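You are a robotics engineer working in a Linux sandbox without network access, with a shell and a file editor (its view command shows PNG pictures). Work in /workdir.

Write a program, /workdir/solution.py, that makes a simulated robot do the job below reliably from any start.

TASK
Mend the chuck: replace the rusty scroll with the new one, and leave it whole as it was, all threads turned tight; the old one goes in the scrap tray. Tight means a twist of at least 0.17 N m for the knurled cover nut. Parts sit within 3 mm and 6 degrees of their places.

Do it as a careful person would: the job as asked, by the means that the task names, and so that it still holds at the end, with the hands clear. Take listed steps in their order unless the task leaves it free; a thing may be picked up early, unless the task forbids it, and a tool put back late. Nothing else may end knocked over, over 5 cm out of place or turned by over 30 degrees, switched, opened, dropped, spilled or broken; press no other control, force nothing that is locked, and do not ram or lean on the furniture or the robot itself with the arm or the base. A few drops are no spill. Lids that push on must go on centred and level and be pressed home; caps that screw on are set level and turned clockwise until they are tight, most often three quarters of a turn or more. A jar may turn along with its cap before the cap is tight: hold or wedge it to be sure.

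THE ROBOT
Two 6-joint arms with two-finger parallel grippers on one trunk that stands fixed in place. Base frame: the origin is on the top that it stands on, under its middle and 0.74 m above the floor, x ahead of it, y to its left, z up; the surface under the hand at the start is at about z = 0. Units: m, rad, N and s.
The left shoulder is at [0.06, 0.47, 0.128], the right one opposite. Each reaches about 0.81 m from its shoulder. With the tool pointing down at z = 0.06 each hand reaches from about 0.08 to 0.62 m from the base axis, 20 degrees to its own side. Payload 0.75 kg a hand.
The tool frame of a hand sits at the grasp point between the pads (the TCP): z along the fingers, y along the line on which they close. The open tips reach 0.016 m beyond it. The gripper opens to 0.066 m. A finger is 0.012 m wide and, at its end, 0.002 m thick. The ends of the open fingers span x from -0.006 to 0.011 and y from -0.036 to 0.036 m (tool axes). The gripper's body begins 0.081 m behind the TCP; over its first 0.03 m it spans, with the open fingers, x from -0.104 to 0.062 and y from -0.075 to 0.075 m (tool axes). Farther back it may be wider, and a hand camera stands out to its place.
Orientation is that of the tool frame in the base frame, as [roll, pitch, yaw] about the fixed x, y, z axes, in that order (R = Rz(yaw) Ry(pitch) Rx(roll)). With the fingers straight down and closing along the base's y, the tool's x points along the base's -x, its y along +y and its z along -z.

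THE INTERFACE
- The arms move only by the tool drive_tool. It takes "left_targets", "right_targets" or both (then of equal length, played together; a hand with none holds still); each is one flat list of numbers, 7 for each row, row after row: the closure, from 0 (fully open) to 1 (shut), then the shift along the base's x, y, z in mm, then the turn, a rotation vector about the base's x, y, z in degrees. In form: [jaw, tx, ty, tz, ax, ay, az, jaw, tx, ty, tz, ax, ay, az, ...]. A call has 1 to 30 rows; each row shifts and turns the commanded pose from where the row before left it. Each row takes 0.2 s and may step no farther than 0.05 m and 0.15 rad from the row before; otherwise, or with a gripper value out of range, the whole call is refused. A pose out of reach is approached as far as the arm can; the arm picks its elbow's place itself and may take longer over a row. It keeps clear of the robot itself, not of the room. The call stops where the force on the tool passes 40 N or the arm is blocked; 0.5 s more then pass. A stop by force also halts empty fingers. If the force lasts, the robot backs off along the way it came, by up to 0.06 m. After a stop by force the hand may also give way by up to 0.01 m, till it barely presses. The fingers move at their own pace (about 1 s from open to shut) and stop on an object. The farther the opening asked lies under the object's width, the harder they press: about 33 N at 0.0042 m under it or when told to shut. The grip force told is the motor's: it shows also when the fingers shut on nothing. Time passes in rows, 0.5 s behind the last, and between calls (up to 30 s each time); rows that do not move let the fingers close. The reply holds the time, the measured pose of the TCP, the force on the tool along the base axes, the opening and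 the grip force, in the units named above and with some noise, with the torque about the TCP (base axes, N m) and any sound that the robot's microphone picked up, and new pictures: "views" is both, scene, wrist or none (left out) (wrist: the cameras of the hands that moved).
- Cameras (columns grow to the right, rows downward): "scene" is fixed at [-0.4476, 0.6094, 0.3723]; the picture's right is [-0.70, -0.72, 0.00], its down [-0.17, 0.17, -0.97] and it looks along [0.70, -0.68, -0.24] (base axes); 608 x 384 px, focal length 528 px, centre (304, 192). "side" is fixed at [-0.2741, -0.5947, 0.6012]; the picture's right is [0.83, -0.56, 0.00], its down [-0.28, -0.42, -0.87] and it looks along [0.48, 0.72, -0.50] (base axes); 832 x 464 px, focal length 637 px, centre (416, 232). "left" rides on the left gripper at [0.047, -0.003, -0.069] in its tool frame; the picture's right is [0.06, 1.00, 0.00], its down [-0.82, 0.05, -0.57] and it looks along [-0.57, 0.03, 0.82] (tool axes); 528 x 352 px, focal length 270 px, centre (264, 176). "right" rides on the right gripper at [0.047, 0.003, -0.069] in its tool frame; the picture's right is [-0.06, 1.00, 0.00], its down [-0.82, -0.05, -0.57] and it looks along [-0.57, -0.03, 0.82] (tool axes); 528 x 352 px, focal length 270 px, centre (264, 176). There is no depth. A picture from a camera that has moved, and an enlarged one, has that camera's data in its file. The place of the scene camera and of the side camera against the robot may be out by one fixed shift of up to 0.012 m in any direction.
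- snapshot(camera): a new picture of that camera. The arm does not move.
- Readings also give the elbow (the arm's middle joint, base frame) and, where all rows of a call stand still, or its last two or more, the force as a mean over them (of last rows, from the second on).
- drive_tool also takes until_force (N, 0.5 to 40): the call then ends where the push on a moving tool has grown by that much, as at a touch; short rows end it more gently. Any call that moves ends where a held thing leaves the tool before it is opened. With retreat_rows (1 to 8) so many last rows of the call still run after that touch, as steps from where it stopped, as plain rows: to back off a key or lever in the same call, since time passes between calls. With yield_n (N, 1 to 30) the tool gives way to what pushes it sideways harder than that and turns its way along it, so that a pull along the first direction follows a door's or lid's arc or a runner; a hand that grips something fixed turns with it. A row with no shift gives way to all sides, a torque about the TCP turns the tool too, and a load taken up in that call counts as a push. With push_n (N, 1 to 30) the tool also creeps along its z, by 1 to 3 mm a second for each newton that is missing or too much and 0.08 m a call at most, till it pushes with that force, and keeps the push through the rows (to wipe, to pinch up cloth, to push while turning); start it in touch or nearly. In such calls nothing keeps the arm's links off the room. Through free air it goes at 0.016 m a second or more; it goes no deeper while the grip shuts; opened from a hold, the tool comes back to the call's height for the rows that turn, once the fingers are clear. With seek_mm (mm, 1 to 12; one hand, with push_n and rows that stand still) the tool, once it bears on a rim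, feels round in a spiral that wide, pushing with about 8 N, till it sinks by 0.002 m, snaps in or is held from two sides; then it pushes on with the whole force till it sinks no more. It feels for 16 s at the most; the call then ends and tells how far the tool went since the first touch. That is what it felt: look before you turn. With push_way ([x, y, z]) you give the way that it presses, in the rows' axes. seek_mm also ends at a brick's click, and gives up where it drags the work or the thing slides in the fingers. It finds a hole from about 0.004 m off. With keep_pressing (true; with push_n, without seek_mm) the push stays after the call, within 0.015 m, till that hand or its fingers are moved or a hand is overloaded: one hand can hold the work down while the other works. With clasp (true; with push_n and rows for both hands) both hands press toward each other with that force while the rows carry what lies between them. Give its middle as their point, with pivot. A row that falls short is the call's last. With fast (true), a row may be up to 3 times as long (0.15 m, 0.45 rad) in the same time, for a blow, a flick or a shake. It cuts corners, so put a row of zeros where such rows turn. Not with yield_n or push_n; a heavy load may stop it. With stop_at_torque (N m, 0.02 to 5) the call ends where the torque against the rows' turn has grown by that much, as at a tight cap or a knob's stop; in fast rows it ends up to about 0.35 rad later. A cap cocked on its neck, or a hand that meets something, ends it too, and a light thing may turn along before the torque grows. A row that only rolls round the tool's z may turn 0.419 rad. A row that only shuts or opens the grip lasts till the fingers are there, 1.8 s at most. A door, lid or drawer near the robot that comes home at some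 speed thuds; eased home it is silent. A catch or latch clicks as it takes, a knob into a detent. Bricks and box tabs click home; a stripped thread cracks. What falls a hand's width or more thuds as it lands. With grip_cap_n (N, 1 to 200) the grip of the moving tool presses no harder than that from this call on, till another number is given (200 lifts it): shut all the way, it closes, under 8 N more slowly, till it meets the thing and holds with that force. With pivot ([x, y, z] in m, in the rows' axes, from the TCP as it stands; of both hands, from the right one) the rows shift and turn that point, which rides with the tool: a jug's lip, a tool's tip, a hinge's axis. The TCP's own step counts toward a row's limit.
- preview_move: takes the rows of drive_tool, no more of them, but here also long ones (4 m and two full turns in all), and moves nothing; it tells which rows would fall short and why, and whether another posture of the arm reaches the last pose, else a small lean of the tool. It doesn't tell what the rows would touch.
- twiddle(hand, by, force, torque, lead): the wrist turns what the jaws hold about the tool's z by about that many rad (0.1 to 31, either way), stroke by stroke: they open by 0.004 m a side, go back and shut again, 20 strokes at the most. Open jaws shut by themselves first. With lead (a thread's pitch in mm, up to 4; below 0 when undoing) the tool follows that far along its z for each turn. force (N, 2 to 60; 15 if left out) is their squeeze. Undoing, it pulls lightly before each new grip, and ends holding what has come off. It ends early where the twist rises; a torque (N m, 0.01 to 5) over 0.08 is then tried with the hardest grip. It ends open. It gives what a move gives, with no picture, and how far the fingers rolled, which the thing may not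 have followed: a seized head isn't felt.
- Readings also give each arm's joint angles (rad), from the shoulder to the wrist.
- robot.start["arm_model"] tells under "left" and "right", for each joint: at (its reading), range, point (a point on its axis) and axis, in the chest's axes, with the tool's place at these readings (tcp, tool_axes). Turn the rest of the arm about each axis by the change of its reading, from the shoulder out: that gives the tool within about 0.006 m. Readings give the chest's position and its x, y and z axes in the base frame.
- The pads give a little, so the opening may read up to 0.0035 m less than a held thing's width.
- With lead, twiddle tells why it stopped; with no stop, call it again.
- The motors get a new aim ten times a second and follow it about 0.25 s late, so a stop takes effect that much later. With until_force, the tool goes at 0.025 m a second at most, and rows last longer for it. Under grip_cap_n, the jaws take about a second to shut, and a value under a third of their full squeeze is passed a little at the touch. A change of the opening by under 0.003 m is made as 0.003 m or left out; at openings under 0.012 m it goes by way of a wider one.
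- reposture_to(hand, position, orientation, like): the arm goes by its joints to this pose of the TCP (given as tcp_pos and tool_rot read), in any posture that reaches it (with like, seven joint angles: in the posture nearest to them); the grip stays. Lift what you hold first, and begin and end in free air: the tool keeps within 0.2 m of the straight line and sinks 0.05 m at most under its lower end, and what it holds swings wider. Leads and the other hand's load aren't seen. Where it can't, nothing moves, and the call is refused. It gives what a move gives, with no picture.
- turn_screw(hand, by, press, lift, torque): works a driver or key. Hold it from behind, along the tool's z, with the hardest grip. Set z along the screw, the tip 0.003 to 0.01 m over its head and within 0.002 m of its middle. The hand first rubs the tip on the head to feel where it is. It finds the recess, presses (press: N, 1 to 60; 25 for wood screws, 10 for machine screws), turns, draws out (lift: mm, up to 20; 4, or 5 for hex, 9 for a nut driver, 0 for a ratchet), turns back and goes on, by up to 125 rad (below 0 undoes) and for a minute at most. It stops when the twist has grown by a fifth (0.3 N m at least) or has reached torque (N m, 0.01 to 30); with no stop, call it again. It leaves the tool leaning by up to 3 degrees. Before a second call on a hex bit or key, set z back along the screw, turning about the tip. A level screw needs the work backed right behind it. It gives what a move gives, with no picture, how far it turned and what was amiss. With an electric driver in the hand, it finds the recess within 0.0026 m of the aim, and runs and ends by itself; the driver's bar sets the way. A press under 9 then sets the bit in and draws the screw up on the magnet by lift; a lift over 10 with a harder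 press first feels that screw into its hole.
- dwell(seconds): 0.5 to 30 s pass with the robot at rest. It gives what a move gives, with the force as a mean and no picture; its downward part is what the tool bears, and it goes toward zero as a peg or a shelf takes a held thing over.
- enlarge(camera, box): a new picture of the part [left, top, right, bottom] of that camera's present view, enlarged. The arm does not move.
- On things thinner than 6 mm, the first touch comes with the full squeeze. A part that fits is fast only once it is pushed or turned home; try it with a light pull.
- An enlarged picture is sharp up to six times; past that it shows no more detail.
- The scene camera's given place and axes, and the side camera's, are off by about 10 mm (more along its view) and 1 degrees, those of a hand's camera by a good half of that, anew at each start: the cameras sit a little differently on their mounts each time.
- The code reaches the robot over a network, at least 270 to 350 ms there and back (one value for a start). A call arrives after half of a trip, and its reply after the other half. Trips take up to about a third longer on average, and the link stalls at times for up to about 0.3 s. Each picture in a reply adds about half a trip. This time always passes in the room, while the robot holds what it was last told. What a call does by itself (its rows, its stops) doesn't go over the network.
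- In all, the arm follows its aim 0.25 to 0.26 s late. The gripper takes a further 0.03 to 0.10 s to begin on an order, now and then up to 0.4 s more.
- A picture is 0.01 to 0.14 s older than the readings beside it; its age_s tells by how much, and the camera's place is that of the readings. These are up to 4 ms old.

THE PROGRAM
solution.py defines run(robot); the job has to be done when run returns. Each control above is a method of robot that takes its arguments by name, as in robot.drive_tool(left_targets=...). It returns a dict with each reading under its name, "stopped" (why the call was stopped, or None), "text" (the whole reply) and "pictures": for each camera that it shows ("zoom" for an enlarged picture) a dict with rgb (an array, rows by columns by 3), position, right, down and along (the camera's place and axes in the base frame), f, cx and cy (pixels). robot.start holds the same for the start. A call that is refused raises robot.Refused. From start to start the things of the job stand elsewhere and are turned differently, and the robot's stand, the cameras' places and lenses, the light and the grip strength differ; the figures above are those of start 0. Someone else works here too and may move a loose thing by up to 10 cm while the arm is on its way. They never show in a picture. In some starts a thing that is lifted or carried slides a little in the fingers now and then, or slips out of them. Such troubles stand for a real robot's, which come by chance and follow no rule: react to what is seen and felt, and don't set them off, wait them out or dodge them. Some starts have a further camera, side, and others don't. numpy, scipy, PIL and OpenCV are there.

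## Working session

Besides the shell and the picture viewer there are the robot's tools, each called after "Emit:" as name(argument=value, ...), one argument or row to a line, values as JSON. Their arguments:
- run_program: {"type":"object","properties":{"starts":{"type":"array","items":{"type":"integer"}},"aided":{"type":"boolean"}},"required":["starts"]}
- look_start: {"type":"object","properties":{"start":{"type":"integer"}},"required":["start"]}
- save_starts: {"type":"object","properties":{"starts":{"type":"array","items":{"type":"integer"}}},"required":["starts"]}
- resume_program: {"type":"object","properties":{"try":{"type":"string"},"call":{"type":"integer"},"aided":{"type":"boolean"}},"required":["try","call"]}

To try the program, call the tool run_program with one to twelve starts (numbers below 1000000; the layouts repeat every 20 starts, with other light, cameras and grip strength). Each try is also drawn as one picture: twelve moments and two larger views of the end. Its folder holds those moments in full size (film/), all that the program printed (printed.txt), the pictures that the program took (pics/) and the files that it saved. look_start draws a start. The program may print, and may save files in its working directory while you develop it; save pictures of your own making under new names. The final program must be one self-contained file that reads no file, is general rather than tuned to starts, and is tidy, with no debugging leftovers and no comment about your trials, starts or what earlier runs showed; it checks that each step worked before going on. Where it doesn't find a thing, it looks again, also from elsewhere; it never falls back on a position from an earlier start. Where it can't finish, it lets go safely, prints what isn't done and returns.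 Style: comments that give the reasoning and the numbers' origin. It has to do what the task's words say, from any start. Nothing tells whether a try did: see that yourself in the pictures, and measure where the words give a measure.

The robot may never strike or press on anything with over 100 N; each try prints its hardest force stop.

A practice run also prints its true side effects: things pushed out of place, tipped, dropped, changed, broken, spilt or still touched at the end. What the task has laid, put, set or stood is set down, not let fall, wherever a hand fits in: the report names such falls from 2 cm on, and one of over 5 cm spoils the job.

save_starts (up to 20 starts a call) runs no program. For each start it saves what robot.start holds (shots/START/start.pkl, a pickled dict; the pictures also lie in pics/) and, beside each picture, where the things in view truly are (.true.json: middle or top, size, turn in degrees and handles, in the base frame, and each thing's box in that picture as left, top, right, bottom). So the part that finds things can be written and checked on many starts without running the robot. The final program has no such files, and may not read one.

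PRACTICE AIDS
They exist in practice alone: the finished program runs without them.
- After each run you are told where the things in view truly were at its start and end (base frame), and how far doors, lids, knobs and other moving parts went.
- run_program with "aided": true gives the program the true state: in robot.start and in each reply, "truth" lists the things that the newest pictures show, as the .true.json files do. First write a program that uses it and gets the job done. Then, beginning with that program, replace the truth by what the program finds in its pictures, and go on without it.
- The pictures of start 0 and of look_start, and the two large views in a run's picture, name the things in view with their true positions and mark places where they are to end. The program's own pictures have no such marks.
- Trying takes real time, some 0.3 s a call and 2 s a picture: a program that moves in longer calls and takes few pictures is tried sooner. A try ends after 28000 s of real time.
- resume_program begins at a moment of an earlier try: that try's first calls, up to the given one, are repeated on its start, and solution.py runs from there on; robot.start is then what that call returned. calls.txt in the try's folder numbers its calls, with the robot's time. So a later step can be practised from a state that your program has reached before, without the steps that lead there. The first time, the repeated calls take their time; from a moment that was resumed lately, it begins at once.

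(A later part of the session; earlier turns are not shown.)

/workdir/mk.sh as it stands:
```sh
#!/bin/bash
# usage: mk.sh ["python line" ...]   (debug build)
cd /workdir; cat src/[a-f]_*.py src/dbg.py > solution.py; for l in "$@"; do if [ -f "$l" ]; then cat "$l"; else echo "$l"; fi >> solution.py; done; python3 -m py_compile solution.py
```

Emit:
run_program(
  starts=[7304,7306,7310,7311,7313,7314,7318,7319,7332,7325,7337,7320],
)

```text
start 7304: the program ran to its end; ended at 2001 s after 1164 calls; force stops 0; side effects: none; picture: runs/054_start7304/film.png
truly, at the start (base frame, m): new scroll middle [0.233, -0.188, 0.016], turned 141.0 degrees; green back cover middle [0.17, -0.05, 0.1], turned -90.0 degrees; bevel pinion middle [0.226, -0.05, 0.077], turned 89.0 degrees; bevel pinion middle [0.142, -0.001, 0.077], turned -150.0 degrees; bevel pinion middle [0.142, -0.099, 0.077], turned 151.0 degrees; knurled cover nut middle [0.198, -0.098, 0.1], turned -90.0 degrees; knurled cover nut middle [0.198, -0.002, 0.1], turned -90.0 degrees; knurled cover nut middle [0.115, -0.05, 0.1], turned -90.0 degrees; scrap top [0.2, 0.23, 0.004], turned -90.0 degrees; leaflet middle [0.459, -0.067, 0.133], turned -80.0 degrees; scrap tray middle [0.2, 0.23, 0.016], turned -90.0 degrees
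truly, at the end (base frame, m): new scroll middle [0.17, -0.05, 0.071], turned 177.0 degrees; green back cover middle [0.17, -0.05, 0.1], turned -89.0 degrees; bevel pinion middle [0.227, -0.049, 0.077], turned -90.0 degrees; bevel pinion middle [0.142, 0.0, 0.077], turned -151.0 degrees; bevel pinion middle [0.142, -0.099, 0.077], turned 150.0 degrees; knurled cover nut middle [0.198, -0.098, 0.1], turned 139.0 degrees; knurled cover nut middle [0.198, -0.002, 0.1], turned 175.0 degrees; knurled cover nut middle [0.115, -0.05, 0.1], turned -84.0 degrees; rusty scroll middle [0.201, 0.234, 0.02], turned -70.0 degrees; scrap top [0.2, 0.23, 0.004], turned -90.0 degrees; scrap tray middle [0.2, 0.23, 0.016], turned -90.0 degrees; box of nitrile gloves middle [0.53, 0.43, 0.033], turned -85.0 degrees; lid middle [0.55, -0.61, 0.153], turned -90.0 degrees; leaflet middle [0.459, -0.067, 0.133], turned -80.0 degrees; penetrating oil can middle [0.55, -0.61, 0.081], turned -90.0 degrees
The chuck is whole again with the new scroll, and the rusty one is in the scrap tray.

start 7306: the program ran to its end; ended at 1936 s after 1184 calls; force stops 0; side effects: none; picture: runs/054_start7306/film.png
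truly, at the start (base frame, m): new scroll middle [0.197, -0.258, 0.016], turned -77.0 degrees; green back cover middle [0.17, -0.05, 0.1], turned -90.0 degrees; bevel pinion middle [0.226, -0.05, 0.077], turned 89.0 degrees; bevel pinion middle [0.142, -0.001, 0.077], turned -150.0 degrees; bevel pinion middle [0.142, -0.099, 0.077], turned 151.0 degrees; knurled cover nut middle [0.198, -0.098, 0.1], turned -90.0 degrees; knurled cover nut middle [0.198, -0.002, 0.1], turned -90.0 degrees; knurled cover nut middle [0.115, -0.05, 0.1], turned -90.0 degrees; scrap top [0.2, 0.23, 0.004], turned -90.0 degrees; leaflet middle [0.457, -0.157, 0.133], turned -109.0 degrees; scrap tray middle [0.2, 0.23, 0.016], turned -90.0 degrees
truly, at the end (base frame, m): new scroll middle [0.17, -0.05, 0.071], turned -20.0 degrees; green back cover middle [0.171, -0.05, 0.1], turned -90.0 degrees; bevel pinion middle [0.227, -0.05, 0.077], turned 90.0 degrees; bevel pinion middle [0.142, 0.0, 0.077], turned -150.0 degrees; bevel pinion middle [0.141, -0.099, 0.077], turned -31.0 degrees; knurled cover nut middle [0.198, -0.098, 0.1], turned -8.0 degrees; knurled cover nut middle [0.198, -0.002, 0.1], turned 5.0 degrees; knurled cover nut middle [0.115, -0.05, 0.1], turned -84.0 degrees; rusty scroll middle [0.201, 0.228, 0.02], turned -75.0 degrees; scrap top [0.2, 0.23, 0.004], turned -90.0 degrees; scrap tray middle [0.2, 0.23, 0.016], turned -90.0 degrees; box of nitrile gloves middle [0.53, 0.43, 0.033], turned -85.0 degrees; leaflet middle [0.457, -0.157, 0.133], turned -109.0 degrees; lid middle [0.55, -0.61, 0.153], turned -90.0 degrees
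The chuck is whole again with the new scroll, and the rusty one is in the scrap tray.

start 7310: the program ran to its end; ended at 2127 s after 1250 calls; force stops 0; side effects: none; picture: runs/054_start7310/film.png
truly, at the start (base frame, m): new scroll middle [0.214, -0.189, 0.016], turned 118.0 degrees; green back cover middle [0.17, 0.0, 0.1], turned -90.0 degrees; bevel pinion middle [0.226, 0.0, 0.077], turned 89.0 degrees; bevel pinion middle [0.142, 0.049, 0.077], turned -150.0 degrees; bevel pinion middle [0.142, -0.049, 0.077], turned 151.0 degrees; knurled cover nut middle [0.198, -0.048, 0.1], turned -90.0 degrees; knurled cover nut middle [0.198, 0.048, 0.1], turned -90.0 degrees; knurled cover nut middle [0.114, 0.0, 0.1], turned -90.0 degrees; scrap top [0.2, 0.28, 0.004], turned -90.0 degrees; leaflet middle [0.472, 0.085, 0.133], turned -102.0 degrees; scrap tray middle [0.2, 0.28, 0.016], turned -90.0 degrees
truly, at the end (base frame, m): new scroll middle [0.17, 0.0, 0.071], turned 173.0 degrees; green back cover middle [0.17, 0.001, 0.1], turned -90.0 degrees; bevel pinion middle [0.227, 0.001, 0.077], turned 90.0 degrees; bevel pinion middle [0.142, 0.05, 0.077], turned -150.0 degrees; bevel pinion middle [0.142, -0.049, 0.077], turned 150.0 degrees; knurled cover nut middle [0.198, -0.048, 0.1], turned -139.0 degrees; knurled cover nut middle [0.198, 0.048, 0.1], turned 0.0 degrees; knurled cover nut middle [0.114, 0.0, 0.1], turned -107.0 degrees; rusty scroll middle [0.198, 0.283, 0.02], turned -64.0 degrees; scrap top [0.2, 0.28, 0.004], turned -90.0 degrees; scrap tray middle [0.2, 0.28, 0.016], turned -90.0 degrees; lid middle [0.55, -0.56, 0.153], turned -90.0 degrees; box of nitrile gloves middle [0.53, 0.48, 0.033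], turned -85.0 degrees; penetrating oil can middle [0.55, -0.56, 0.081], turned -90.0 degrees; leaflet middle [0.472, 0.085, 0.133], turned -102.0 degrees
The chuck is whole again with the new scroll, and the rusty one is in the scrap tray.

start 7311: the program ran to its end; ended at 1998 s after 1185 calls; force stops 0; side effects: none; picture: runs/054_start7311/film.png
truly, at the start (base frame, m): new scroll middle [0.098, -0.245, 0.016], turned -179.0 degrees; green back cover middle [0.17, 0.0, 0.1], turned -90.0 degrees; bevel pinion middle [0.226, 0.0, 0.077], turned 89.0 degrees; bevel pinion middle [0.142, 0.049, 0.077], turned -150.0 degrees; bevel pinion middle [0.142, -0.049, 0.077], turned 151.0 degrees; knurled cover nut middle [0.198, -0.048, 0.1], turned -90.0 degrees; knurled cover nut middle [0.198, 0.048, 0.1], turned -90.0 degrees; knurled cover nut middle [0.114, 0.0, 0.1], turned -90.0 degrees; scrap top [0.2, 0.28, 0.004], turned -90.0 degrees; leaflet middle [0.431, -0.058, 0.133], turned -73.0 degrees; scrap tray middle [0.2, 0.28, 0.016], turned -90.0 degrees
truly, at the end (base frame, m): new scroll middle [0.17, 0.0, 0.071], turned -142.0 degrees; green back cover middle [0.169, -0.001, 0.1], turned -90.0 degrees; bevel pinion middle [0.227, 0.001, 0.077], turned 90.0 degrees; bevel pinion middle [0.142, 0.049, 0.077], turned -151.0 degrees; bevel pinion middle [0.141, -0.049, 0.077], turned 150.0 degrees; knurled cover nut middle [0.198, -0.048, 0.1], turned 159.0 degrees; knurled cover nut middle [0.198, 0.048, 0.1], turned -123.0 degrees; knurled cover nut middle [0.114, 0.0, 0.1], turned -81.0 degrees; rusty scroll middle [0.199, 0.284, 0.02], turned -66.0 degrees; scrap top [0.2, 0.28, 0.004], turned -90.0 degrees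; scrap tray middle [0.2, 0.28, 0.016], turned -90.0 degrees; lid middle [0.55, -0.56, 0.153], turned -90.0 degrees; box of nitrile gloves middle [0.53, 0.48, 0.033], turned -85.0 degrees; penetrating oil can middle [0.55, -0.56, 0.081], turned -90.0 degrees; leaflet middle [0.431, -0.058, 0.133], turned -73.0 degrees
The chuck is whole again with the new scroll, and the rusty one is in the scrap tray.

start 7313: the program ran to its end; ended at 1951 s after 1203 calls; force stops 0; side effects: none; picture: runs/054_start7313/film.png
truly, at the start (base frame, m): new scroll middle [0.116, -0.3, 0.016], turned 123.0 degrees; green back cover middle [0.17, 0.0, 0.1], turned -90.0 degrees; bevel pinion middle [0.226, 0.0, 0.077], turned 89.0 degrees; bevel pinion middle [0.142, 0.049, 0.077], turned -150.0 degrees; bevel pinion middle [0.142, -0.049, 0.077], turned 151.0 degrees; knurled cover nut middle [0.198, -0.048, 0.1], turned -90.0 degrees; knurled cover nut middle [0.198, 0.048, 0.1], turned -90.0 degrees; knurled cover nut middle [0.114, 0.0, 0.1], turned -90.0 degrees; scrap top [0.2, 0.28, 0.004], turned -90.0 degrees; leaflet middle [0.473, -0.019, 0.133], turned -98.0 degrees; scrap tray middle [0.2, 0.28, 0.016], turned -90.0 degrees
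truly, at the end (base frame, m): new scroll middle [0.17, 0.0, 0.071], turned -128.0 degrees; green back cover middle [0.169, 0.001, 0.1], turned -90.0 degrees; bevel pinion middle [0.227, 0.0, 0.077], turned 90.0 degrees; bevel pinion middle [0.142, 0.05, 0.077], turned -150.0 degrees; bevel pinion middle [0.141, -0.049, 0.077], turned 150.0 degrees; knurled cover nut middle [0.198, -0.048, 0.1], turned 141.0 degrees; knurled cover nut middle [0.198, 0.048, 0.1], turned 24.0 degrees; knurled cover nut middle [0.115, 0.0, 0.1], turned 134.0 degrees; rusty scroll middle [0.202, 0.283, 0.02], turned -71.0 degrees; scrap top [0.2, 0.28, 0.004], turned -90.0 degrees; scrap tray middle [0.2, 0.28, 0.016], turned -90.0 degrees; box of nitrile gloves middle [0.53, 0.48, 0.033], turned -85.0 degrees; lid middle [0.55, -0.56, 0.153], turned -90.0 degrees; penetrating oil can middle [0.55, -0.56, 0.081], turned -90.0 degrees
The chuck is whole again with the new scroll, and the rusty one is in the scrap tray.

start 7314: the program ran to its end; ended at 2004 s after 1202 calls; force stops 0; side effects: none; picture: runs/054_start7314/film.png
truly, at the start (base frame, m): new scroll middle [0.091, -0.283, 0.016], turned -45.0 degrees; green back cover middle [0.17, 0.0, 0.1], turned -90.0 degrees; bevel pinion middle [0.226, 0.0, 0.077], turned 89.0 degrees; bevel pinion middle [0.142, 0.049, 0.077], turned -150.0 degrees; bevel pinion middle [0.142, -0.049, 0.077], turned 151.0 degrees; knurled cover nut middle [0.198, -0.048, 0.1], turned -90.0 degrees; knurled cover nut middle [0.198, 0.048, 0.1], turned -90.0 degrees; knurled cover nut middle [0.114, 0.0, 0.1], turned -90.0 degrees; scrap top [0.2, 0.28, 0.004], turned -90.0 degrees; leaflet middle [0.418,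 -0.1, 0.133], turned -82.0 degrees; scrap tray middle [0.2, 0.28, 0.016], turned -90.0 degrees
truly, at the end (base frame, m): new scroll middle [0.17, 0.0, 0.071], turned 54.0 degrees; green back cover middle [0.171, 0.0, 0.1], turned -90.0 degrees; bevel pinion middle [0.227, 0.0, 0.077], turned 90.0 degrees; bevel pinion middle [0.142, 0.05, 0.077], turned -150.0 degrees; bevel pinion middle [0.142, -0.049, 0.077], turned 150.0 degrees; knurled cover nut middle [0.198, -0.048, 0.1], turned 161.0 degrees; knurled cover nut middle [0.198, 0.048, 0.1], turned 175.0 degrees; knurled cover nut middle [0.114, 0.0, 0.1], turned 135.0 degrees; rusty scroll middle [0.202, 0.282, 0.02], turned -71.0 degrees; scrap top [0.2, 0.28, 0.004], turned -90.0 degrees; scrap tray middle [0.2, 0.28, 0.016], turned -90.0 degrees; box of nitrile gloves middle [0.53, 0.48, 0.033], turned -85.0 degrees; lid middle [0.55, -0.56, 0.153], turned -90.0 degrees; leaflet middle [0.418, -0.1, 0.133], turned -82.0 degrees; penetrating oil can middle [0.55, -0.56, 0.081], turned -90.0 degrees
The chuck is whole again with the new scroll, and the rusty one is in the scrap tray.

start 7318: the program ran to its end; ended at 2095 s after 1255 calls; force stops 0; side effects: none; picture: runs/054_start7318/film.png
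truly, at the start (base frame, m): new scroll middle [0.18, -0.22, 0.016], turned -99.0 degrees; green back cover middle [0.17, 0.0, 0.1], turned -90.0 degrees; bevel pinion middle [0.226, 0.0, 0.077], turned 89.0 degrees; bevel pinion middle [0.142, 0.049, 0.077], turned -150.0 degrees; bevel pinion middle [0.142, -0.049, 0.077], turned 151.0 degrees; knurled cover nut middle [0.198, -0.048, 0.1], turned -90.0 degrees; knurled cover nut middle [0.198, 0.048, 0.1], turned -90.0 degrees; knurled cover nut middle [0.114, 0.0, 0.1], turned -90.0 degrees; scrap top [0.2, 0.28, 0.004], turned -90.0 degrees; leaflet middle [0.421, 0.057, 0.133], turned -85.0 degrees; scrap tray middle [0.2, 0.28, 0.016], turned -90.0 degrees; box of nitrile gloves middle [0.53, 0.48, 0.033], turned -85.0 degrees
truly, at the end (base frame, m): new scroll middle [0.17, 0.0, 0.071], turned -46.0 degrees; green back cover middle [0.17, 0.0, 0.1], turned -90.0 degrees; bevel pinion middle [0.227, 0.001, 0.077], turned 91.0 degrees; bevel pinion middle [0.142, 0.05, 0.077], turned -150.0 degrees; bevel pinion middle [0.142, -0.049, 0.077], turned 150.0 degrees; knurled cover nut middle [0.198, -0.048, 0.1], turned -26.0 degrees; knurled cover nut middle [0.198, 0.048, 0.1], turned -133.0 degrees; knurled cover nut middle [0.114, 0.0, 0.1], turned -60.0 degrees; rusty scroll middle [0.199, 0.281, 0.02], turned -68.0 degrees; scrap top [0.2, 0.28, 0.004], turned -90.0 degrees; scrap tray middle [0.2, 0.28, 0.016], turned -90.0 degrees; lid middle [0.55, -0.56, 0.153], turned -90.0 degrees; box of nitrile gloves middle [0.53, 0.48, 0.033], turned -85.0 degrees; leaflet middle [0.421, 0.057, 0.133], turned -85.0 degrees; penetrating oil can middle [0.55, -0.56, 0.081], turned -90.0 degrees
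The chuck is whole again with the new scroll, and the rusty one is in the scrap tray.

start 7319: the program ran to its end; ended at 1939 s after 1205 calls; force stops 0; side effects: none; picture: runs/054_start7319/film.png
truly, at the start (base frame, m): new scroll middle [0.175, -0.273, 0.016], turned -128.0 degrees; green back cover middle [0.17, 0.0, 0.1], turned -90.0 degrees; bevel pinion middle [0.226, 0.0, 0.077], turned 89.0 degrees; bevel pinion middle [0.142, 0.049, 0.077], turned -150.0 degrees; bevel pinion middle [0.142, -0.049, 0.077], turned 151.0 degrees; knurled cover nut middle [0.198, -0.048, 0.1], turned -90.0 degrees; knurled cover nut middle [0.198, 0.048, 0.1], turned -90.0 degrees; knurled cover nut middle [0.114, 0.0, 0.1], turned -90.0 degrees; scrap top [0.2, 0.28, 0.004], turned -90.0 degrees; leaflet middle [0.468, 0.065, 0.133], turned -76.0 degrees; scrap tray middle [0.2, 0.28, 0.016], turned -90.0 degrees; box of nitrile gloves middle [0.53, 0.48, 0.033], turned -85.0 degrees
truly, at the end (base frame, m): new scroll middle [0.17, 0.0, 0.071], turned -113.0 degrees; green back cover middle [0.17, 0.0, 0.1], turned -90.0 degrees; bevel pinion middle [0.227, 0.001, 0.077], turned 91.0 degrees; bevel pinion middle [0.142, 0.049, 0.077], turned -150.0 degrees; bevel pinion middle [0.142, -0.048, 0.077], turned -30.0 degrees; knurled cover nut middle [0.198, -0.048, 0.1], turned 141.0 degrees; knurled cover nut middle [0.198, 0.048, 0.1], turned -10.0 degrees; knurled cover nut middle [0.114, 0.0, 0.1], turned 158.0 degrees; rusty scroll middle [0.199, 0.282, 0.02], turned -65.0 degrees; scrap top [0.2, 0.28, 0.004], turned -90.0 degrees; scrap tray middle [0.2, 0.28, 0.016], turned -90.0 degrees; lid middle [0.55, -0.56, 0.153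], turned -90.0 degrees; box of nitrile gloves middle [0.53, 0.48, 0.033], turned -85.0 degrees; penetrating oil can middle [0.55, -0.56, 0.081], turned -90.0 degrees; leaflet middle [0.468, 0.065, 0.133], turned -76.0 degrees
The chuck is whole again with the new scroll, and the rusty one is in the scrap tray.

start 7332: the program ran to its end; ended at 1896 s after 1138 calls; force stops 0; side effects: none; picture: runs/054_start7332/film.png
truly, at the start (base frame, m): new scroll middle [0.16, -0.34, 0.016], turned 170.0 degrees; green back cover middle [0.12, -0.1, 0.1], turned -90.0 degrees; bevel pinion middle [0.176, -0.1, 0.077], turned 89.0 degrees; bevel pinion middle [0.092, -0.051, 0.077], turned -150.0 degrees; bevel pinion middle [0.092, -0.149, 0.077], turned 151.0 degrees; knurled cover nut middle [0.148, -0.148, 0.1], turned -90.0 degrees; knurled cover nut middle [0.148, -0.052, 0.1], turned -90.0 degrees; knurled cover nut middle [0.064, -0.1, 0.1], turned -90.0 degrees; scrap top [0.15, 0.18, 0.004], turned -90.0 degrees; leaflet middle [0.351, -0.187, 0.133], turned -96.0 degrees; box of nitrile gloves middle [0.48, 0.38, 0.033], turned -85.0 degrees; lid middle [0.5, -0.66, 0.153], turned -90.0 degrees; penetrating oil can middle [0.5, -0.66, 0.081], turned -90.0 degrees
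truly, at the end (base frame, m): new scroll middle [0.12, -0.1, 0.071], turned -163.0 degrees; green back cover middle [0.12, -0.099, 0.1], turned -90.0 degrees; bevel pinion middle [0.177, -0.099, 0.077], turned 90.0 degrees; bevel pinion middle [0.091, -0.051, 0.077], turned 30.0 degrees; bevel pinion middle [0.092, -0.149, 0.077], turned 150.0 degrees; knurled cover nut middle [0.148, -0.148, 0.1], turned 115.0 degrees; knurled cover nut middle [0.148, -0.052, 0.1], turned -151.0 degrees; knurled cover nut middle [0.065, -0.1, 0.1], turned 74.0 degrees; rusty scroll middle [0.15, 0.18, 0.02], turned -83.0 degrees; scrap top [0.15, 0.179, 0.004], turned -90.0 degrees; leaflet middle [0.351, -0.187, 0.133], turned -96.0 degrees; box of nitrile gloves middle [0.48, 0.38, 0.033], turned -85.0 degrees; scrap tray middle [0.15, 0.179, 0.016], turned -90.0 degrees; lid middle [0.5, -0.66, 0.153], turned -90.0 degrees; penetrating oil can middle [0.5, -0.66, 0.081], turned -90.0 degrees
The chuck is whole again with the new scroll, and the rusty one is in the scrap tray.

start 7325: the program ran to its end; ended at 1847 s after 1155 calls; force stops 0; side effects: none; picture: runs/054_start7325/film.png
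truly, at the start (base frame, m): new scroll middle [0.256, -0.43, 0.016], turned -180.0 degrees; green back cover middle [0.17, -0.1, 0.1], turned -90.0 degrees; bevel pinion middle [0.226, -0.1, 0.077], turned 89.0 degrees; bevel pinion middle [0.142, -0.051, 0.077], turned -150.0 degrees; bevel pinion middle [0.142, -0.149, 0.077], turned 151.0 degrees; knurled cover nut middle [0.198, -0.148, 0.1], turned -90.0 degrees; knurled cover nut middle [0.198, -0.052, 0.1], turned -90.0 degrees; knurled cover nut middle [0.114, -0.1, 0.1], turned -90.0 degrees; scrap top [0.2, 0.18, 0.004], turned -90.0 degrees; box of nitrile gloves middle [0.53, 0.38, 0.033], turned -85.0 degrees; lid middle [0.55, -0.66, 0.153], turned -90.0 degrees; leaflet middle [0.449, -0.125, 0.133], turned -87.0 degrees; penetrating oil can middle [0.55, -0.66, 0.081], turned -90.0 degrees; scrap tray middle [0.2, 0.18, 0.016], turned -90.0 degrees
truly, at the end (base frame, m): new scroll middle [0.17, -0.1, 0.071], turned -137.0 degrees; green back cover middle [0.171, -0.1, 0.1], turned -90.0 degrees; bevel pinion middle [0.227, -0.1, 0.077], turned 91.0 degrees; bevel pinion middle [0.142, -0.05, 0.077], turned -151.0 degrees; bevel pinion middle [0.142, -0.149, 0.077], turned -30.0 degrees; knurled cover nut middle [0.198, -0.148, 0.1], turned -7.0 degrees; knurled cover nut middle [0.198, -0.052, 0.1], turned 173.0 degrees; knurled cover nut middle [0.114, -0.1, 0.1], turned -162.0 degrees; rusty scroll middle [0.2, 0.179, 0.02], turned -74.0 degrees; scrap top [0.2, 0.18, 0.004], turned -90.0 degrees; scrap tray middle [0.2, 0.18, 0.016], turned -90.0 degrees; leaflet middle [0.449, -0.125, 0.133], turned -87.0 degrees; box of nitrile gloves middle [0.53, 0.38, 0.033], turned -85.0 degrees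; lid middle [0.55, -0.66, 0.153], turned -90.0 degrees
The chuck is whole again with the new scroll, and the rusty one is in the scrap tray.

start 7337: the program ran to its end; ended at 1906 s after 1179 calls; force stops 0; side effects: none; picture: runs/054_start7337/film.png
truly, at the start (base frame, m): new scroll middle [0.094, -0.259, 0.016], turned 82.0 degrees; green back cover middle [0.17, -0.1, 0.1], turned -90.0 degrees; bevel pinion middle [0.226, -0.1, 0.077], turned 89.0 degrees; bevel pinion middle [0.142, -0.051, 0.077], turned -150.0 degrees; bevel pinion middle [0.142, -0.149, 0.077], turned 151.0 degrees; knurled cover nut middle [0.198, -0.148, 0.1], turned -90.0 degrees; knurled cover nut middle [0.198, -0.052, 0.1], turned -90.0 degrees; knurled cover nut middle [0.115, -0.1, 0.1], turned -90.0 degrees; scrap top [0.2, 0.18, 0.004], turned -90.0 degrees; box of nitrile gloves middle [0.53, 0.38, 0.033], turned -85.0 degrees; leaflet middle [0.447, -0.114, 0.133], turned -93.0 degrees; lid middle [0.55, -0.66, 0.153], turned -90.0 degrees; scrap tray middle [0.2, 0.18, 0.016], turned -90.0 degrees
truly, at the end (base frame, m): new scroll middle [0.17, -0.1, 0.071], turned 136.0 degrees; green back cover middle [0.169, -0.1, 0.1], turned -90.0 degrees; bevel pinion middle [0.227, -0.1, 0.077], turned -90.0 degrees; bevel pinion middle [0.141, -0.051, 0.077], turned -150.0 degrees; bevel pinion middle [0.142, -0.149, 0.077], turned 150.0 degrees; knurled cover nut middle [0.198, -0.148, 0.1], turned 135.0 degrees; knurled cover nut middle [0.198, -0.052, 0.1], turned 172.0 degrees; knurled cover nut middle [0.115, -0.1, 0.1], turned 140.0 degrees; rusty scroll middle [0.2, 0.181, 0.02], turned -74.0 degrees; scrap top [0.2, 0.179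, 0.004], turned -90.0 degrees; scrap tray middle [0.2, 0.179, 0.016], turned -90.0 degrees; leaflet middle [0.447, -0.114, 0.133], turned -93.0 degrees; box of nitrile gloves middle [0.53, 0.38, 0.033], turned -85.0 degrees; lid middle [0.55, -0.66, 0.153], turned -90.0 degrees
The chuck is whole again with the new scroll, and the rusty one is in the scrap tray.

start 7320: the program ran to its end; ended at 1892 s after 1198 calls; force stops 0; side effects: none; picture: runs/054_start7320/film.png
truly, at the start (base frame, m): new scroll middle [0.262, -0.244, 0.016], turned 164.0 degrees; green back cover middle [0.17, 0.0, 0.1], turned -90.0 degrees; bevel pinion middle [0.226, 0.0, 0.077], turned 89.0 degrees; bevel pinion middle [0.142, 0.049, 0.077], turned -150.0 degrees; bevel pinion middle [0.142, -0.049, 0.077], turned 151.0 degrees; knurled cover nut middle [0.198, -0.048, 0.1], turned -90.0 degrees; knurled cover nut middle [0.198, 0.048, 0.1], turned -90.0 degrees; knurled cover nut middle [0.114, 0.0, 0.1], turned -90.0 degrees; scrap top [0.2, 0.28, 0.004], turned -90.0 degrees; leaflet middle [0.44, -0.061, 0.133], turned -91.0 degrees; scrap tray middle [0.2, 0.28, 0.016], turned -90.0 degrees
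truly, at the end (base frame, m): new scroll middle [0.17, 0.0, 0.071], turned -126.0 degrees; green back cover middle [0.17, 0.001, 0.1], turned -90.0 degrees; bevel pinion middle [0.227, -0.001, 0.077], turned 90.0 degrees; bevel pinion middle [0.142, 0.049, 0.077], turned -151.0 degrees; bevel pinion middle [0.142, -0.049, 0.077], turned 150.0 degrees; knurled cover nut middle [0.198, -0.048, 0.1], turned 141.0 degrees; knurled cover nut middle [0.198, 0.048, 0.1], turned -14.0 degrees; knurled cover nut middle [0.114, 0.0, 0.1], turned -80.0 degrees; rusty scroll middle [0.2, 0.281, 0.02], turned -70.0 degrees; scrap top [0.2, 0.28, 0.004], turned -90.0 degrees; scrap tray middle [0.2, 0.28, 0.016], turned -90.0 degrees; box of nitrile gloves middle [0.53, 0.48, 0.033], turned -85.0 degrees; leaflet middle [0.44, -0.061, 0.133], turned -91.0 degrees; penetrating oil can middle [0.55, -0.56, 0.081], turned -90.0 degrees
The chuck is whole again with the new scroll, and the rusty one is in the scrap tray.
```

```bash
cd /workdir && cat w/x_inj.py && ./mk.sh w/x_inj.py
```

```text
# practice only: let go of the carried part at random low moments
import random
INJ={'job':None,'n':{}}; RATE=(0.006,0.018)
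_init=Job.__init__
def init(self,robot): _init(self,robot); INJ['job']=self; random.seed(int(self.right.q.sum()*1e6)+int(robot.start['pictures']['right']['rgb'].sum()))
Job.__init__=init
_drive=Hand.drive
def drive(self,steps,**o):
    job=INJ['job']; part=self.load
    if part and not o and self.closure==1 and INJ['n'].get(id(part),0)<2:
        T=self.tool; H=None
        for k,s in enumerate(steps):
            T=nudged(T,s); P=T@self.held; low=apply(P,part.kind.hull)[:,2].min()
            d=norm(P[:2,3]-job.chuck[:2,3]); over=d<0.0625
            floor=(part.seat[2,3]-0.008*(part.kind is PINION)+part.kind.landing if norm(P[:2,3]-part.seat[:2,3])<0.006 else 0.088) if over else 0
            if s[:3].any() and 0.006<low-floor<0.048 and random.random()<RATE[int(d<0.12)]*(2 if part.kind is NUT else 0.5):
                INJ['n'][id(part)]=INJ['n'].get(id(part),0)+1
                log('INJECT',part.name,'at r%.0f seat%.0f fall%.0f'%(d*1000,norm(P[:2,3]-part.seat[:2,3])*1000,(low-floor)*1000))
                a=[[1.0,*(s[:3]*1000),*np.degrees(s[3:])] for s in steps[:k+1]][-60:]
                while len(a)>26: self.take(self.robot.drive_tool(**{self.side+'_targets':[float(x) for r in a[:26] for x in r]})); a=a[26:]
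                j=max(0,1-(self.width+0.008)/0.066)
                a+=[[j,0,0,0,0,0,0]]*3
                self.take(self.robot.drive_tool(**{self.side+'_targets':[float(x) for r in a for x in r]}))
                self.take(self.robot.drive_tool(**{self.side+'_targets':[j,0,0,0,0,0,0]*2}))
                return _drive(self,[np.zeros(6)]*2)
    return _drive(self,steps,**o)
Hand.drive=drive
```

Emit:
run_program(
  starts=[820,823,825,826,828,830,832,833,835,836],
  aided=true,
)

```text
start 820: the program ran to its end; ended at 2211 s after 1325 calls; force stops 0; side effects: none; picture: runs/055_start820/film.png
truly, at the start (base frame, m): new scroll middle [0.262, -0.244, 0.016], turned 164.0 degrees; green back cover middle [0.17, 0.0, 0.1], turned -90.0 degrees; bevel pinion middle [0.226, 0.0, 0.077], turned 89.0 degrees; bevel pinion middle [0.142, 0.049, 0.077], turned -150.0 degrees; bevel pinion middle [0.142, -0.049, 0.077], turned 151.0 degrees; knurled cover nut middle [0.198, -0.048, 0.1], turned -90.0 degrees; knurled cover nut middle [0.198, 0.048, 0.1], turned -90.0 degrees; knurled cover nut middle [0.114, 0.0, 0.1], turned -90.0 degrees; scrap top [0.2, 0.28, 0.004], turned -90.0 degrees; leaflet middle [0.44, -0.061, 0.133], turned -91.0 degrees; scrap tray middle [0.2, 0.28, 0.016], turned -90.0 degrees
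truly, at the end (base frame, m): new scroll middle [0.17, 0.0, 0.071], turned -167.0 degrees; green back cover middle [0.17, 0.001, 0.1], turned -90.0 degrees; bevel pinion middle [0.227, 0.001, 0.077], turned 90.0 degrees; bevel pinion middle [0.142, 0.049, 0.077], turned -150.0 degrees; bevel pinion middle [0.141, -0.049, 0.077], turned 150.0 degrees; knurled cover nut middle [0.198, -0.048, 0.1], turned 140.0 degrees; knurled cover nut middle [0.198, 0.048, 0.1], turned 146.0 degrees; knurled cover nut middle [0.114, 0.0, 0.1], turned -98.0 degrees; rusty scroll middle [0.197, 0.279, 0.02], turned -71.0 degrees; scrap top [0.2, 0.28, 0.004], turned -90.0 degrees; scrap tray middle [0.2, 0.28, 0.016], turned -90.0 degrees; lid middle [0.55, -0.56, 0.153], turned -90.0 degrees; box of nitrile gloves middle [0.53, 0.48, 0.033], turned -85.0 degrees; penetrating oil can middle [0.55, -0.56, 0.081], turned -90.0 degrees; leaflet middle [0.44, -0.061, 0.133], turned -91.0 degrees
The second nut slipped out of the fingers; looking for it.
The second pinion slipped out of the fingers; looking for it.
The second pinion slipped out of the fingers; looking for it.
The first nut slipped out of the fingers; looking for it.
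DONE 1516s real, 54 cpu

start 823: the program ran to its end; ended at 1359 s after 766 calls; force stops 0; side effects: none; picture: runs/055_start823/film.png
truly, at the start (base frame, m): new scroll middle [0.22, -0.183, 0.016], turned -11.0 degrees; green back cover middle [0.17, 0.0, 0.1], turned -90.0 degrees; bevel pinion middle [0.226, 0.0, 0.077], turned 89.0 degrees; bevel pinion middle [0.142, 0.049, 0.077], turned -150.0 degrees; bevel pinion middle [0.142, -0.049, 0.077], turned 151.0 degrees; knurled cover nut middle [0.198, -0.048, 0.1], turned -90.0 degrees; knurled cover nut middle [0.198, 0.048, 0.1], turned -90.0 degrees; knurled cover nut middle [0.114, 0.0, 0.1], turned -90.0 degrees; scrap top [0.2, 0.28, 0.004], turned -90.0 degrees; leaflet middle [0.428, 0.113, 0.133], turned -95.0 degrees; scrap tray middle [0.2, 0.28, 0.016], turned -90.0 degrees; box of nitrile gloves middle [0.53, 0.48, 0.033], turned -85.0 degrees
truly, at the end (base frame, m): new scroll middle [0.22, -0.183, 0.016], turned -11.0 degrees; green back cover middle [0.358, -0.214, 0.012], turned -166.0 degrees; bevel pinion middle [0.275, -0.309, 0.009], turned 92.0 degrees; bevel pinion middle [0.081, -0.236, 0.009], turned -141.0 degrees; bevel pinion middle [0.184, -0.109, 0.009], turned 50.0 degrees; knurled cover nut middle [0.133, -0.2, 0.008], turned 18.0 degrees; knurled cover nut middle [0.125, -0.145, 0.008], turned 159.0 degrees; knurled cover nut middle [0.07, -0.168, 0.012], turned 111.0 degrees; rusty scroll middle [0.17, 0.0, 0.071], turned -90.0 degrees; scrap top [0.2, 0.28, 0.004], turned -90.0 degrees; scrap tray middle [0.2, 0.28, 0.016], turned -90.0 degrees; leaflet middle [0.428, 0.113, 0.133], turned -95.0 degrees; lid middle [0.55, -0.56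, 0.153], turned -90.0 degrees; box of nitrile gloves middle [0.53, 0.48, 0.033], turned -85.0 degrees; penetrating oil can middle [0.55, -0.56, 0.081], turned -90.0 degrees
The first nut slipped out of the fingers; looking for it.
The second nut slipped out of the fingers; looking for it.
The second nut slipped out of the fingers; looking for it.
The third nut slipped out of the fingers; looking for it.
The first pinion slipped out of the fingers; looking for it.
The third pinion slipped out of the fingers; looking for it.
GIVEUP in 8 take off the third pinion : the third pinion is not in sight

start 825: the program ran to its end; ended at 2028 s after 1293 calls; force stops 0; side effects: none; picture: runs/055_start825/film.png
truly, at the start (base frame, m): new scroll middle [0.256, -0.43, 0.016], turned -180.0 degrees; green back cover middle [0.17, -0.1, 0.1], turned -90.0 degrees; bevel pinion middle [0.226, -0.1, 0.077], turned 89.0 degrees; bevel pinion middle [0.142, -0.051, 0.077], turned -150.0 degrees; bevel pinion middle [0.142, -0.149, 0.077], turned 151.0 degrees; knurled cover nut middle [0.198, -0.148, 0.1], turned -90.0 degrees; knurled cover nut middle [0.198, -0.052, 0.1], turned -90.0 degrees; knurled cover nut middle [0.115, -0.1, 0.1], turned -90.0 degrees; scrap top [0.2, 0.18, 0.004], turned -90.0 degrees; box of nitrile gloves middle [0.53, 0.38, 0.033], turned -85.0 degrees; lid middle [0.55, -0.66, 0.153], turned -90.0 degrees; leaflet middle [0.449, -0.125, 0.133], turned -87.0 degrees; penetrating oil can middle [0.55, -0.66, 0.081], turned -90.0 degrees; scrap tray middle [0.2, 0.18, 0.016], turned -90.0 degrees
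truly, at the end (base frame, m): new scroll middle [0.17, -0.1, 0.071], turned -117.0 degrees; green back cover middle [0.171, -0.1, 0.1], turned -90.0 degrees; bevel pinion middle [0.227, -0.099, 0.077], turned 90.0 degrees; bevel pinion middle [0.142, -0.05, 0.077], turned -150.0 degrees; bevel pinion middle [0.142, -0.148, 0.077], turned 150.0 degrees; knurled cover nut middle [0.198, -0.148, 0.1], turned 138.0 degrees; knurled cover nut middle [0.198, -0.052, 0.1], turned -73.0 degrees; knurled cover nut middle [0.115, -0.1, 0.1], turned 140.0 degrees; rusty scroll middle [0.199, 0.181, 0.02], turned -74.0 degrees; scrap top [0.2, 0.179, 0.004], turned -90.0 degrees; scrap tray middle [0.2, 0.179, 0.016], turned -90.0 degrees; leaflet middle [0.449, -0.125, 0.133], turned -87.0 degrees; box of nitrile gloves middle [0.53, 0.38, 0.033], turned -85.0 degrees; lid middle [0.55, -0.66, 0.153], turned -90.0 degrees
The first nut slipped out of the fingers; looking for it.
The first pinion slipped out of the fingers; looking for it.
The third pinion slipped out of the fingers; looking for it.
The first nut slipped out of the fingers; looking for it.
DONE 1431s real, 53 cpu

start 826: the program ran to its end; ended at 804 s after 449 calls; force stops 0; side effects: none; picture: runs/055_start826/film.png
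truly, at the start (base frame, m): new scroll middle [0.197, -0.258, 0.016], turned -77.0 degrees; green back cover middle [0.17, -0.05, 0.1], turned -90.0 degrees; bevel pinion middle [0.226, -0.05, 0.077], turned 89.0 degrees; bevel pinion middle [0.142, -0.001, 0.077], turned -150.0 degrees; bevel pinion middle [0.142, -0.099, 0.077], turned 151.0 degrees; knurled cover nut middle [0.198, -0.098, 0.1], turned -90.0 degrees; knurled cover nut middle [0.198, -0.002, 0.1], turned -90.0 degrees; knurled cover nut middle [0.115, -0.05, 0.1], turned -90.0 degrees; scrap top [0.2, 0.23, 0.004], turned -90.0 degrees; leaflet middle [0.457, -0.157, 0.133], turned -109.0 degrees; scrap tray middle [0.2, 0.23, 0.016], turned -90.0 degrees
truly, at the end (base frame, m): new scroll middle [0.197, -0.258, 0.016], turned -77.0 degrees; green back cover middle [0.063, -0.259, 0.012], turned -58.0 degrees; bevel pinion middle [0.226, -0.05, 0.077], turned 89.0 degrees; bevel pinion middle [0.142, -0.001, 0.077], turned -150.0 degrees; bevel pinion middle [0.142, -0.099, 0.077], turned 151.0 degrees; knurled cover nut middle [0.256, -0.175, 0.008], turned -9.0 degrees; knurled cover nut middle [0.315, -0.096, 0.008], turned -128.0 degrees; knurled cover nut middle [0.057, -0.15, 0.008], turned 86.0 degrees; rusty scroll middle [0.17, -0.05, 0.071], turned -90.0 degrees; scrap top [0.2, 0.23, 0.004], turned -90.0 degrees; scrap tray middle [0.2, 0.23, 0.016], turned -90.0 degrees; box of nitrile gloves middle [0.53, 0.43, 0.033], turned -85.0 degrees; leaflet middle [0.457, -0.157, 0.133], turned -109.0 degrees; lid middle [0.55, -0.61, 0.153], turned -90.0 degrees; penetrating oil can middle [0.55, -0.61, 0.081], turned -90.0 degrees
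GIVEUP in 5 take off the cover : there is no room to put the cover down

start 828: the program ran to its end; ended at 2312 s after 1354 calls; force stops 0; side effects: none; picture: runs/055_start828/film.png
truly, at the start (base frame, m): new scroll middle [0.258, -0.315, 0.016], turned -37.0 degrees; green back cover middle [0.17, -0.05, 0.1], turned -90.0 degrees; bevel pinion middle [0.226, -0.05, 0.077], turned 89.0 degrees; bevel pinion middle [0.142, -0.001, 0.077], turned -150.0 degrees; bevel pinion middle [0.142, -0.099, 0.077], turned 151.0 degrees; knurled cover nut middle [0.198, -0.098, 0.1], turned -90.0 degrees; knurled cover nut middle [0.198, -0.002, 0.1], turned -90.0 degrees; knurled cover nut middle [0.114, -0.05, 0.1], turned -90.0 degrees; scrap top [0.2, 0.23, 0.004], turned -90.0 degrees; leaflet middle [0.46, 0.001, 0.133], turned -82.0 degrees; scrap tray middle [0.2, 0.23, 0.016], turned -90.0 degrees; lid middle [0.55, -0.61, 0.153], turned -90.0 degrees; penetrating oil can middle [0.55, -0.61, 0.081], turned -90.0 degrees
truly, at the end (base frame, m): new scroll middle [0.17, -0.05, 0.071], turned 21.0 degrees; green back cover middle [0.171, -0.049, 0.1], turned -90.0 degrees; bevel pinion middle [0.226, -0.051, 0.077], turned 90.0 degrees; bevel pinion middle [0.142, 0.0, 0.077], turned -151.0 degrees; bevel pinion middle [0.142, -0.099, 0.077], turned 150.0 degrees; knurled cover nut middle [0.198, -0.098, 0.1], turned 134.0 degrees; knurled cover nut middle [0.198, -0.002, 0.1], turned -117.0 degrees; knurled cover nut middle [0.114, -0.05, 0.1], turned -123.0 degrees; rusty scroll middle [0.2, 0.229, 0.02], turned -69.0 degrees; scrap top [0.2, 0.229, 0.004], turned -90.0 degrees; scrap tray middle [0.2, 0.229, 0.016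], turned -90.0 degrees; box of nitrile gloves middle [0.53, 0.43, 0.033], turned -85.0 degrees; lid middle [0.55, -0.61, 0.153], turned -90.0 degrees
The first nut slipped out of the fingers; looking for it.
The second nut slipped out of the fingers; looking for it.
DONE 1601s real, 90 cpu

start 830: the program ran to its end; ended at 3421 s after 1760 calls; force stops 0; side effects: none; picture: runs/055_start830/film.png
truly, at the start (base frame, m): new scroll middle [0.214, -0.189, 0.016], turned 118.0 degrees; green back cover middle [0.17, 0.0, 0.1], turned -90.0 degrees; bevel pinion middle [0.226, 0.0, 0.077], turned 89.0 degrees; bevel pinion middle [0.142, 0.049, 0.077], turned -150.0 degrees; bevel pinion middle [0.142, -0.049, 0.077], turned 151.0 degrees; knurled cover nut middle [0.198, -0.048, 0.1], turned -90.0 degrees; knurled cover nut middle [0.198, 0.048, 0.1], turned -90.0 degrees; knurled cover nut middle [0.114, 0.0, 0.1], turned -90.0 degrees; scrap top [0.2, 0.28, 0.004], turned -90.0 degrees; leaflet middle [0.472, 0.084, 0.133], turned -102.0 degrees; scrap tray middle [0.2, 0.28, 0.016], turned -90.0 degrees
truly, at the end (base frame, m): new scroll middle [0.17, 0.0, 0.071], turned -166.0 degrees; green back cover middle [0.17, 0.0, 0.1], turned -90.0 degrees; bevel pinion middle [0.227, 0.001, 0.077], turned -89.0 degrees; bevel pinion middle [0.142, 0.049, 0.077], turned -150.0 degrees; bevel pinion middle [0.142, -0.048, 0.077], turned -30.0 degrees; knurled cover nut middle [0.198, 0.048, 0.1], turned 145.0 degrees; knurled cover nut middle [0.174, -0.481, 0.012], turned -125.0 degrees; knurled cover nut middle [0.114, 0.0, 0.1], turned -137.0 degrees; rusty scroll middle [0.2, 0.288, 0.02], turned -65.0 degrees; scrap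 top [0.2, 0.28, 0.004], turned -90.0 degrees; scrap tray middle [0.2, 0.28, 0.016], turned -90.0 degrees; lid middle [0.55, -0.56, 0.153], turned -90.0 degrees; box of nitrile gloves middle [0.53, 0.48, 0.033], turned -85.0 degrees; penetrating oil can middle [0.55, -0.56, 0.081], turned -90.0 degrees; leaflet middle [0.472, 0.084, 0.133], turned -102.0 degrees
The first nut slipped out of the fingers; looking for it.
The first nut slipped out of the fingers; looking for it.
The second nut slipped out of the fingers; looking for it.
The second pinion slipped out of the fingers; looking for it.
The second pinion slipped out of the fingers; looking for it.
The first nut slipped out of the fingers; looking for it.
The second nut slipped out of the fingers; looking for it.
GIVEUP in 17 screw on and tighten the third nut : the third nut would not go to its place

start 832: the program ran to its end; ended at 2071 s after 1092 calls; force stops 0; side effects: none; picture: runs/055_start832/film.png
truly, at the start (base frame, m): new scroll middle [0.16, -0.34, 0.016], turned 170.0 degrees; green back cover middle [0.12, -0.1, 0.1], turned -90.0 degrees; bevel pinion middle [0.176, -0.1, 0.077], turned 89.0 degrees; bevel pinion middle [0.092, -0.051, 0.077], turned -150.0 degrees; bevel pinion middle [0.092, -0.149, 0.077], turned 151.0 degrees; knurled cover nut middle [0.148, -0.148, 0.1], turned -90.0 degrees; knurled cover nut middle [0.148, -0.052, 0.1], turned -90.0 degrees; knurled cover nut middle [0.065, -0.1, 0.1], turned -90.0 degrees; scrap top [0.15, 0.18, 0.004], turned -90.0 degrees; lid middle [0.5, -0.66, 0.153], turned -90.0 degrees; box of nitrile gloves middle [0.48, 0.38, 0.033], turned -85.0 degrees; penetrating oil can middle [0.5, -0.66, 0.081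], turned -90.0 degrees; leaflet middle [0.351, -0.187, 0.133], turned -95.0 degrees; scrap tray middle [0.15, 0.18, 0.016], turned -90.0 degrees
truly, at the end (base frame, m): new scroll middle [0.12, -0.1, 0.071], turned -162.0 degrees; green back cover middle [0.12, -0.1, 0.1], turned -90.0 degrees; bevel pinion middle [0.177, -0.1, 0.077], turned 90.0 degrees; bevel pinion middle [0.092, -0.05, 0.077], turned -150.0 degrees; bevel pinion middle [0.092, -0.149, 0.077], turned 150.0 degrees; knurled cover nut middle [0.185, -0.235, 0.008], turned -5.0 degrees; knurled cover nut middle [0.148, -0.052, 0.1], turned -20.0 degrees; knurled cover nut middle [-0.124, -0.192, 0.012], turned -26.0 degrees; rusty scroll middle [0.15, 0.181, 0.02], turned -82.0 degrees; scrap top [0.15, 0.18, 0.004], turned -90.0 degrees; leaflet middle [0.351, -0.187, 0.133], turned -95.0 degrees; box of nitrile gloves middle [0.48, 0.38, 0.033], turned -85.0 degrees; scrap tray middle [0.15, 0.18, 0.016], turned -90.0 degrees; lid middle [0.5, -0.66, 0.153], turned -90.0 degrees; penetrating oil can middle [0.5, -0.66, 0.081], turned -90.0 degrees
The first nut slipped out of the fingers; looking for it.
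The first nut slipped out of the fingers; looking for it.
The second nut slipped out of the fingers; looking for it.
The second nut slipped out of the fingers; looking for it.
GIVEUP in 16 screw on and tighten the second nut : the second nut is not in sight

start 833: the program ran to its end; ended at 2130 s after 1301 calls; force stops 0; side effects: none; picture: runs/055_start833/film.png
truly, at the start (base frame, m): new scroll middle [0.116, -0.3, 0.016], turned 123.0 degrees; green back cover middle [0.17, 0.0, 0.1], turned -90.0 degrees; bevel pinion middle [0.226, 0.0, 0.077], turned 89.0 degrees; bevel pinion middle [0.142, 0.049, 0.077], turned -150.0 degrees; bevel pinion middle [0.142, -0.049, 0.077], turned 151.0 degrees; knurled cover nut middle [0.198, -0.048, 0.1], turned -90.0 degrees; knurled cover nut middle [0.198, 0.048, 0.1], turned -90.0 degrees; knurled cover nut middle [0.114, 0.0, 0.1], turned -90.0 degrees; scrap top [0.2, 0.28, 0.004], turned -90.0 degrees; leaflet middle [0.473, -0.019, 0.133], turned -98.0 degrees; scrap tray middle [0.2, 0.28, 0.016], turned -90.0 degrees
truly, at the end (base frame, m): new scroll middle [0.17, 0.0, 0.071], turned -127.0 degrees; green back cover middle [0.17, 0.0, 0.1], turned -90.0 degrees; bevel pinion middle [0.227, 0.001, 0.077], turned 91.0 degrees; bevel pinion middle [0.142, 0.049, 0.077], turned -150.0 degrees; bevel pinion middle [0.141, -0.049, 0.077], turned 149.0 degrees; knurled cover nut middle [0.198, -0.048, 0.1], turned -9.0 degrees; knurled cover nut middle [0.198, 0.048, 0.1], turned 164.0 degrees; knurled cover nut middle [0.114, 0.0, 0.1], turned -86.0 degrees; rusty scroll middle [0.201, 0.286, 0.02], turned -71.0 degrees; scrap top [0.2, 0.279, 0.004], turned -90.0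 degrees; scrap tray middle [0.2, 0.279, 0.016], turned -90.0 degrees; box of nitrile gloves middle [0.53, 0.48, 0.033], turned -85.0 degrees; lid middle [0.55, -0.56, 0.153], turned -90.0 degrees; penetrating oil can middle [0.55, -0.56, 0.081], turned -90.0 degrees
The first nut slipped out of the fingers; looking for it.
The cover slipped out of the fingers; looking for it.
DONE 1496s real, 53 cpu

start 835: the program ran to its end; ended at 1981 s after 1240 calls; force stops 0; side effects: none; picture: runs/055_start835/film.png
truly, at the start (base frame, m): new scroll middle [0.244, -0.27, 0.016], turned 144.0 degrees; green back cover middle [0.17, -0.1, 0.1], turned -90.0 degrees; bevel pinion middle [0.226, -0.1, 0.077], turned 89.0 degrees; bevel pinion middle [0.142, -0.051, 0.077], turned -150.0 degrees; bevel pinion middle [0.142, -0.149, 0.077], turned 151.0 degrees; knurled cover nut middle [0.198, -0.148, 0.1], turned -90.0 degrees; knurled cover nut middle [0.198, -0.052, 0.1], turned -90.0 degrees; knurled cover nut middle [0.114, -0.1, 0.1], turned -90.0 degrees; scrap top [0.2, 0.18, 0.004], turned -90.0 degrees; leaflet middle [0.434, -0.15, 0.133], turned -89.0 degrees; box of nitrile gloves middle [0.53, 0.38, 0.033], turned -85.0 degrees; scrap tray middle [0.2, 0.18, 0.016], turned -90.0 degrees
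truly, at the end (base frame, m): new scroll middle [0.17, -0.1, 0.071], turned -149.0 degrees; green back cover middle [0.171, -0.1, 0.1], turned -90.0 degrees; bevel pinion middle [0.227, -0.101, 0.077], turned 90.0 degrees; bevel pinion middle [0.142, -0.05, 0.077], turned -151.0 degrees; bevel pinion middle [0.142, -0.149, 0.077], turned 150.0 degrees; knurled cover nut middle [0.198, -0.148, 0.1], turned 149.0 degrees; knurled cover nut middle [0.198, -0.052, 0.1], turned 157.0 degrees; knurled cover nut middle [0.115, -0.1, 0.1], turned 140.0 degrees; rusty scroll middle [0.198, 0.182, 0.02], turned -77.0 degrees; scrap top [0.2, 0.179, 0.004], turned -90.0 degrees; leaflet middle [0.434, -0.15, 0.133], turned -89.0 degrees; scrap tray middle [0.2, 0.179, 0.016], turned -90.0 degrees; box of nitrile gloves middle [0.53, 0.38, 0.033], turned -85.0 degrees; lid middle [0.55, -0.66, 0.153], turned -90.0 degrees
The cover slipped out of the fingers; looking for it.
The second pinion slipped out of the fingers; looking for it.
DONE 1425s real, 54 cpu

start 836: the program ran to its end; ended at 2259 s after 1360 calls; force stops 0; side effects: none; picture: runs/055_start836/film.png
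truly, at the start (base frame, m): new scroll middle [0.223, -0.261, 0.016], turned -87.0 degrees; green back cover middle [0.17, -0.05, 0.1], turned -90.0 degrees; bevel pinion middle [0.226, -0.05, 0.077], turned 89.0 degrees; bevel pinion middle [0.142, -0.001, 0.077], turned -150.0 degrees; bevel pinion middle [0.142, -0.099, 0.077], turned 151.0 degrees; knurled cover nut middle [0.198, -0.098, 0.1], turned -90.0 degrees; knurled cover nut middle [0.198, -0.002, 0.1], turned -90.0 degrees; knurled cover nut middle [0.115, -0.05, 0.1], turned -90.0 degrees; leaflet middle [0.439, -0.027, 0.133], turned -102.0 degrees; scrap tray middle [0.2, 0.23, 0.016], turned -90.0 degrees
truly, at the end (base frame, m): new scroll middle [0.17, -0.05, 0.071], turned -23.0 degrees; green back cover middle [0.17, -0.05, 0.1], turned -90.0 degrees; bevel pinion middle [0.227, -0.05, 0.077], turned 90.0 degrees; bevel pinion middle [0.142, -0.001, 0.077], turned -150.0 degrees; bevel pinion middle [0.142, -0.098, 0.077], turned 150.0 degrees; knurled cover nut middle [0.198, -0.098, 0.1], turned -170.0 degrees; knurled cover nut middle [0.198, -0.002, 0.1], turned 176.0 degrees; knurled cover nut middle [0.115, -0.05, 0.1], turned -88.0 degrees; rusty scroll middle [0.198, 0.228, 0.02], turned -71.0 degrees; scrap top [0.2, 0.229, 0.004], turned -90.0 degrees; scrap tray middle [0.2, 0.229, 0.016], turned -90.0 degrees; box of nitrile gloves middle [0.53, 0.43, 0.033], turned -85.0 degrees; lid middle [0.55, -0.61, 0.153], turned -90.0 degrees; penetrating oil can middle [0.55, -0.61, 0.081], turned -90.0 degrees; leaflet middle [0.439, -0.027, 0.133], turned -102.0 degrees
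The third pinion slipped out of the fingers; looking for it.
The third nut slipped out of the fingers; looking for it.
DONE 1580s real, 73 cpu
```

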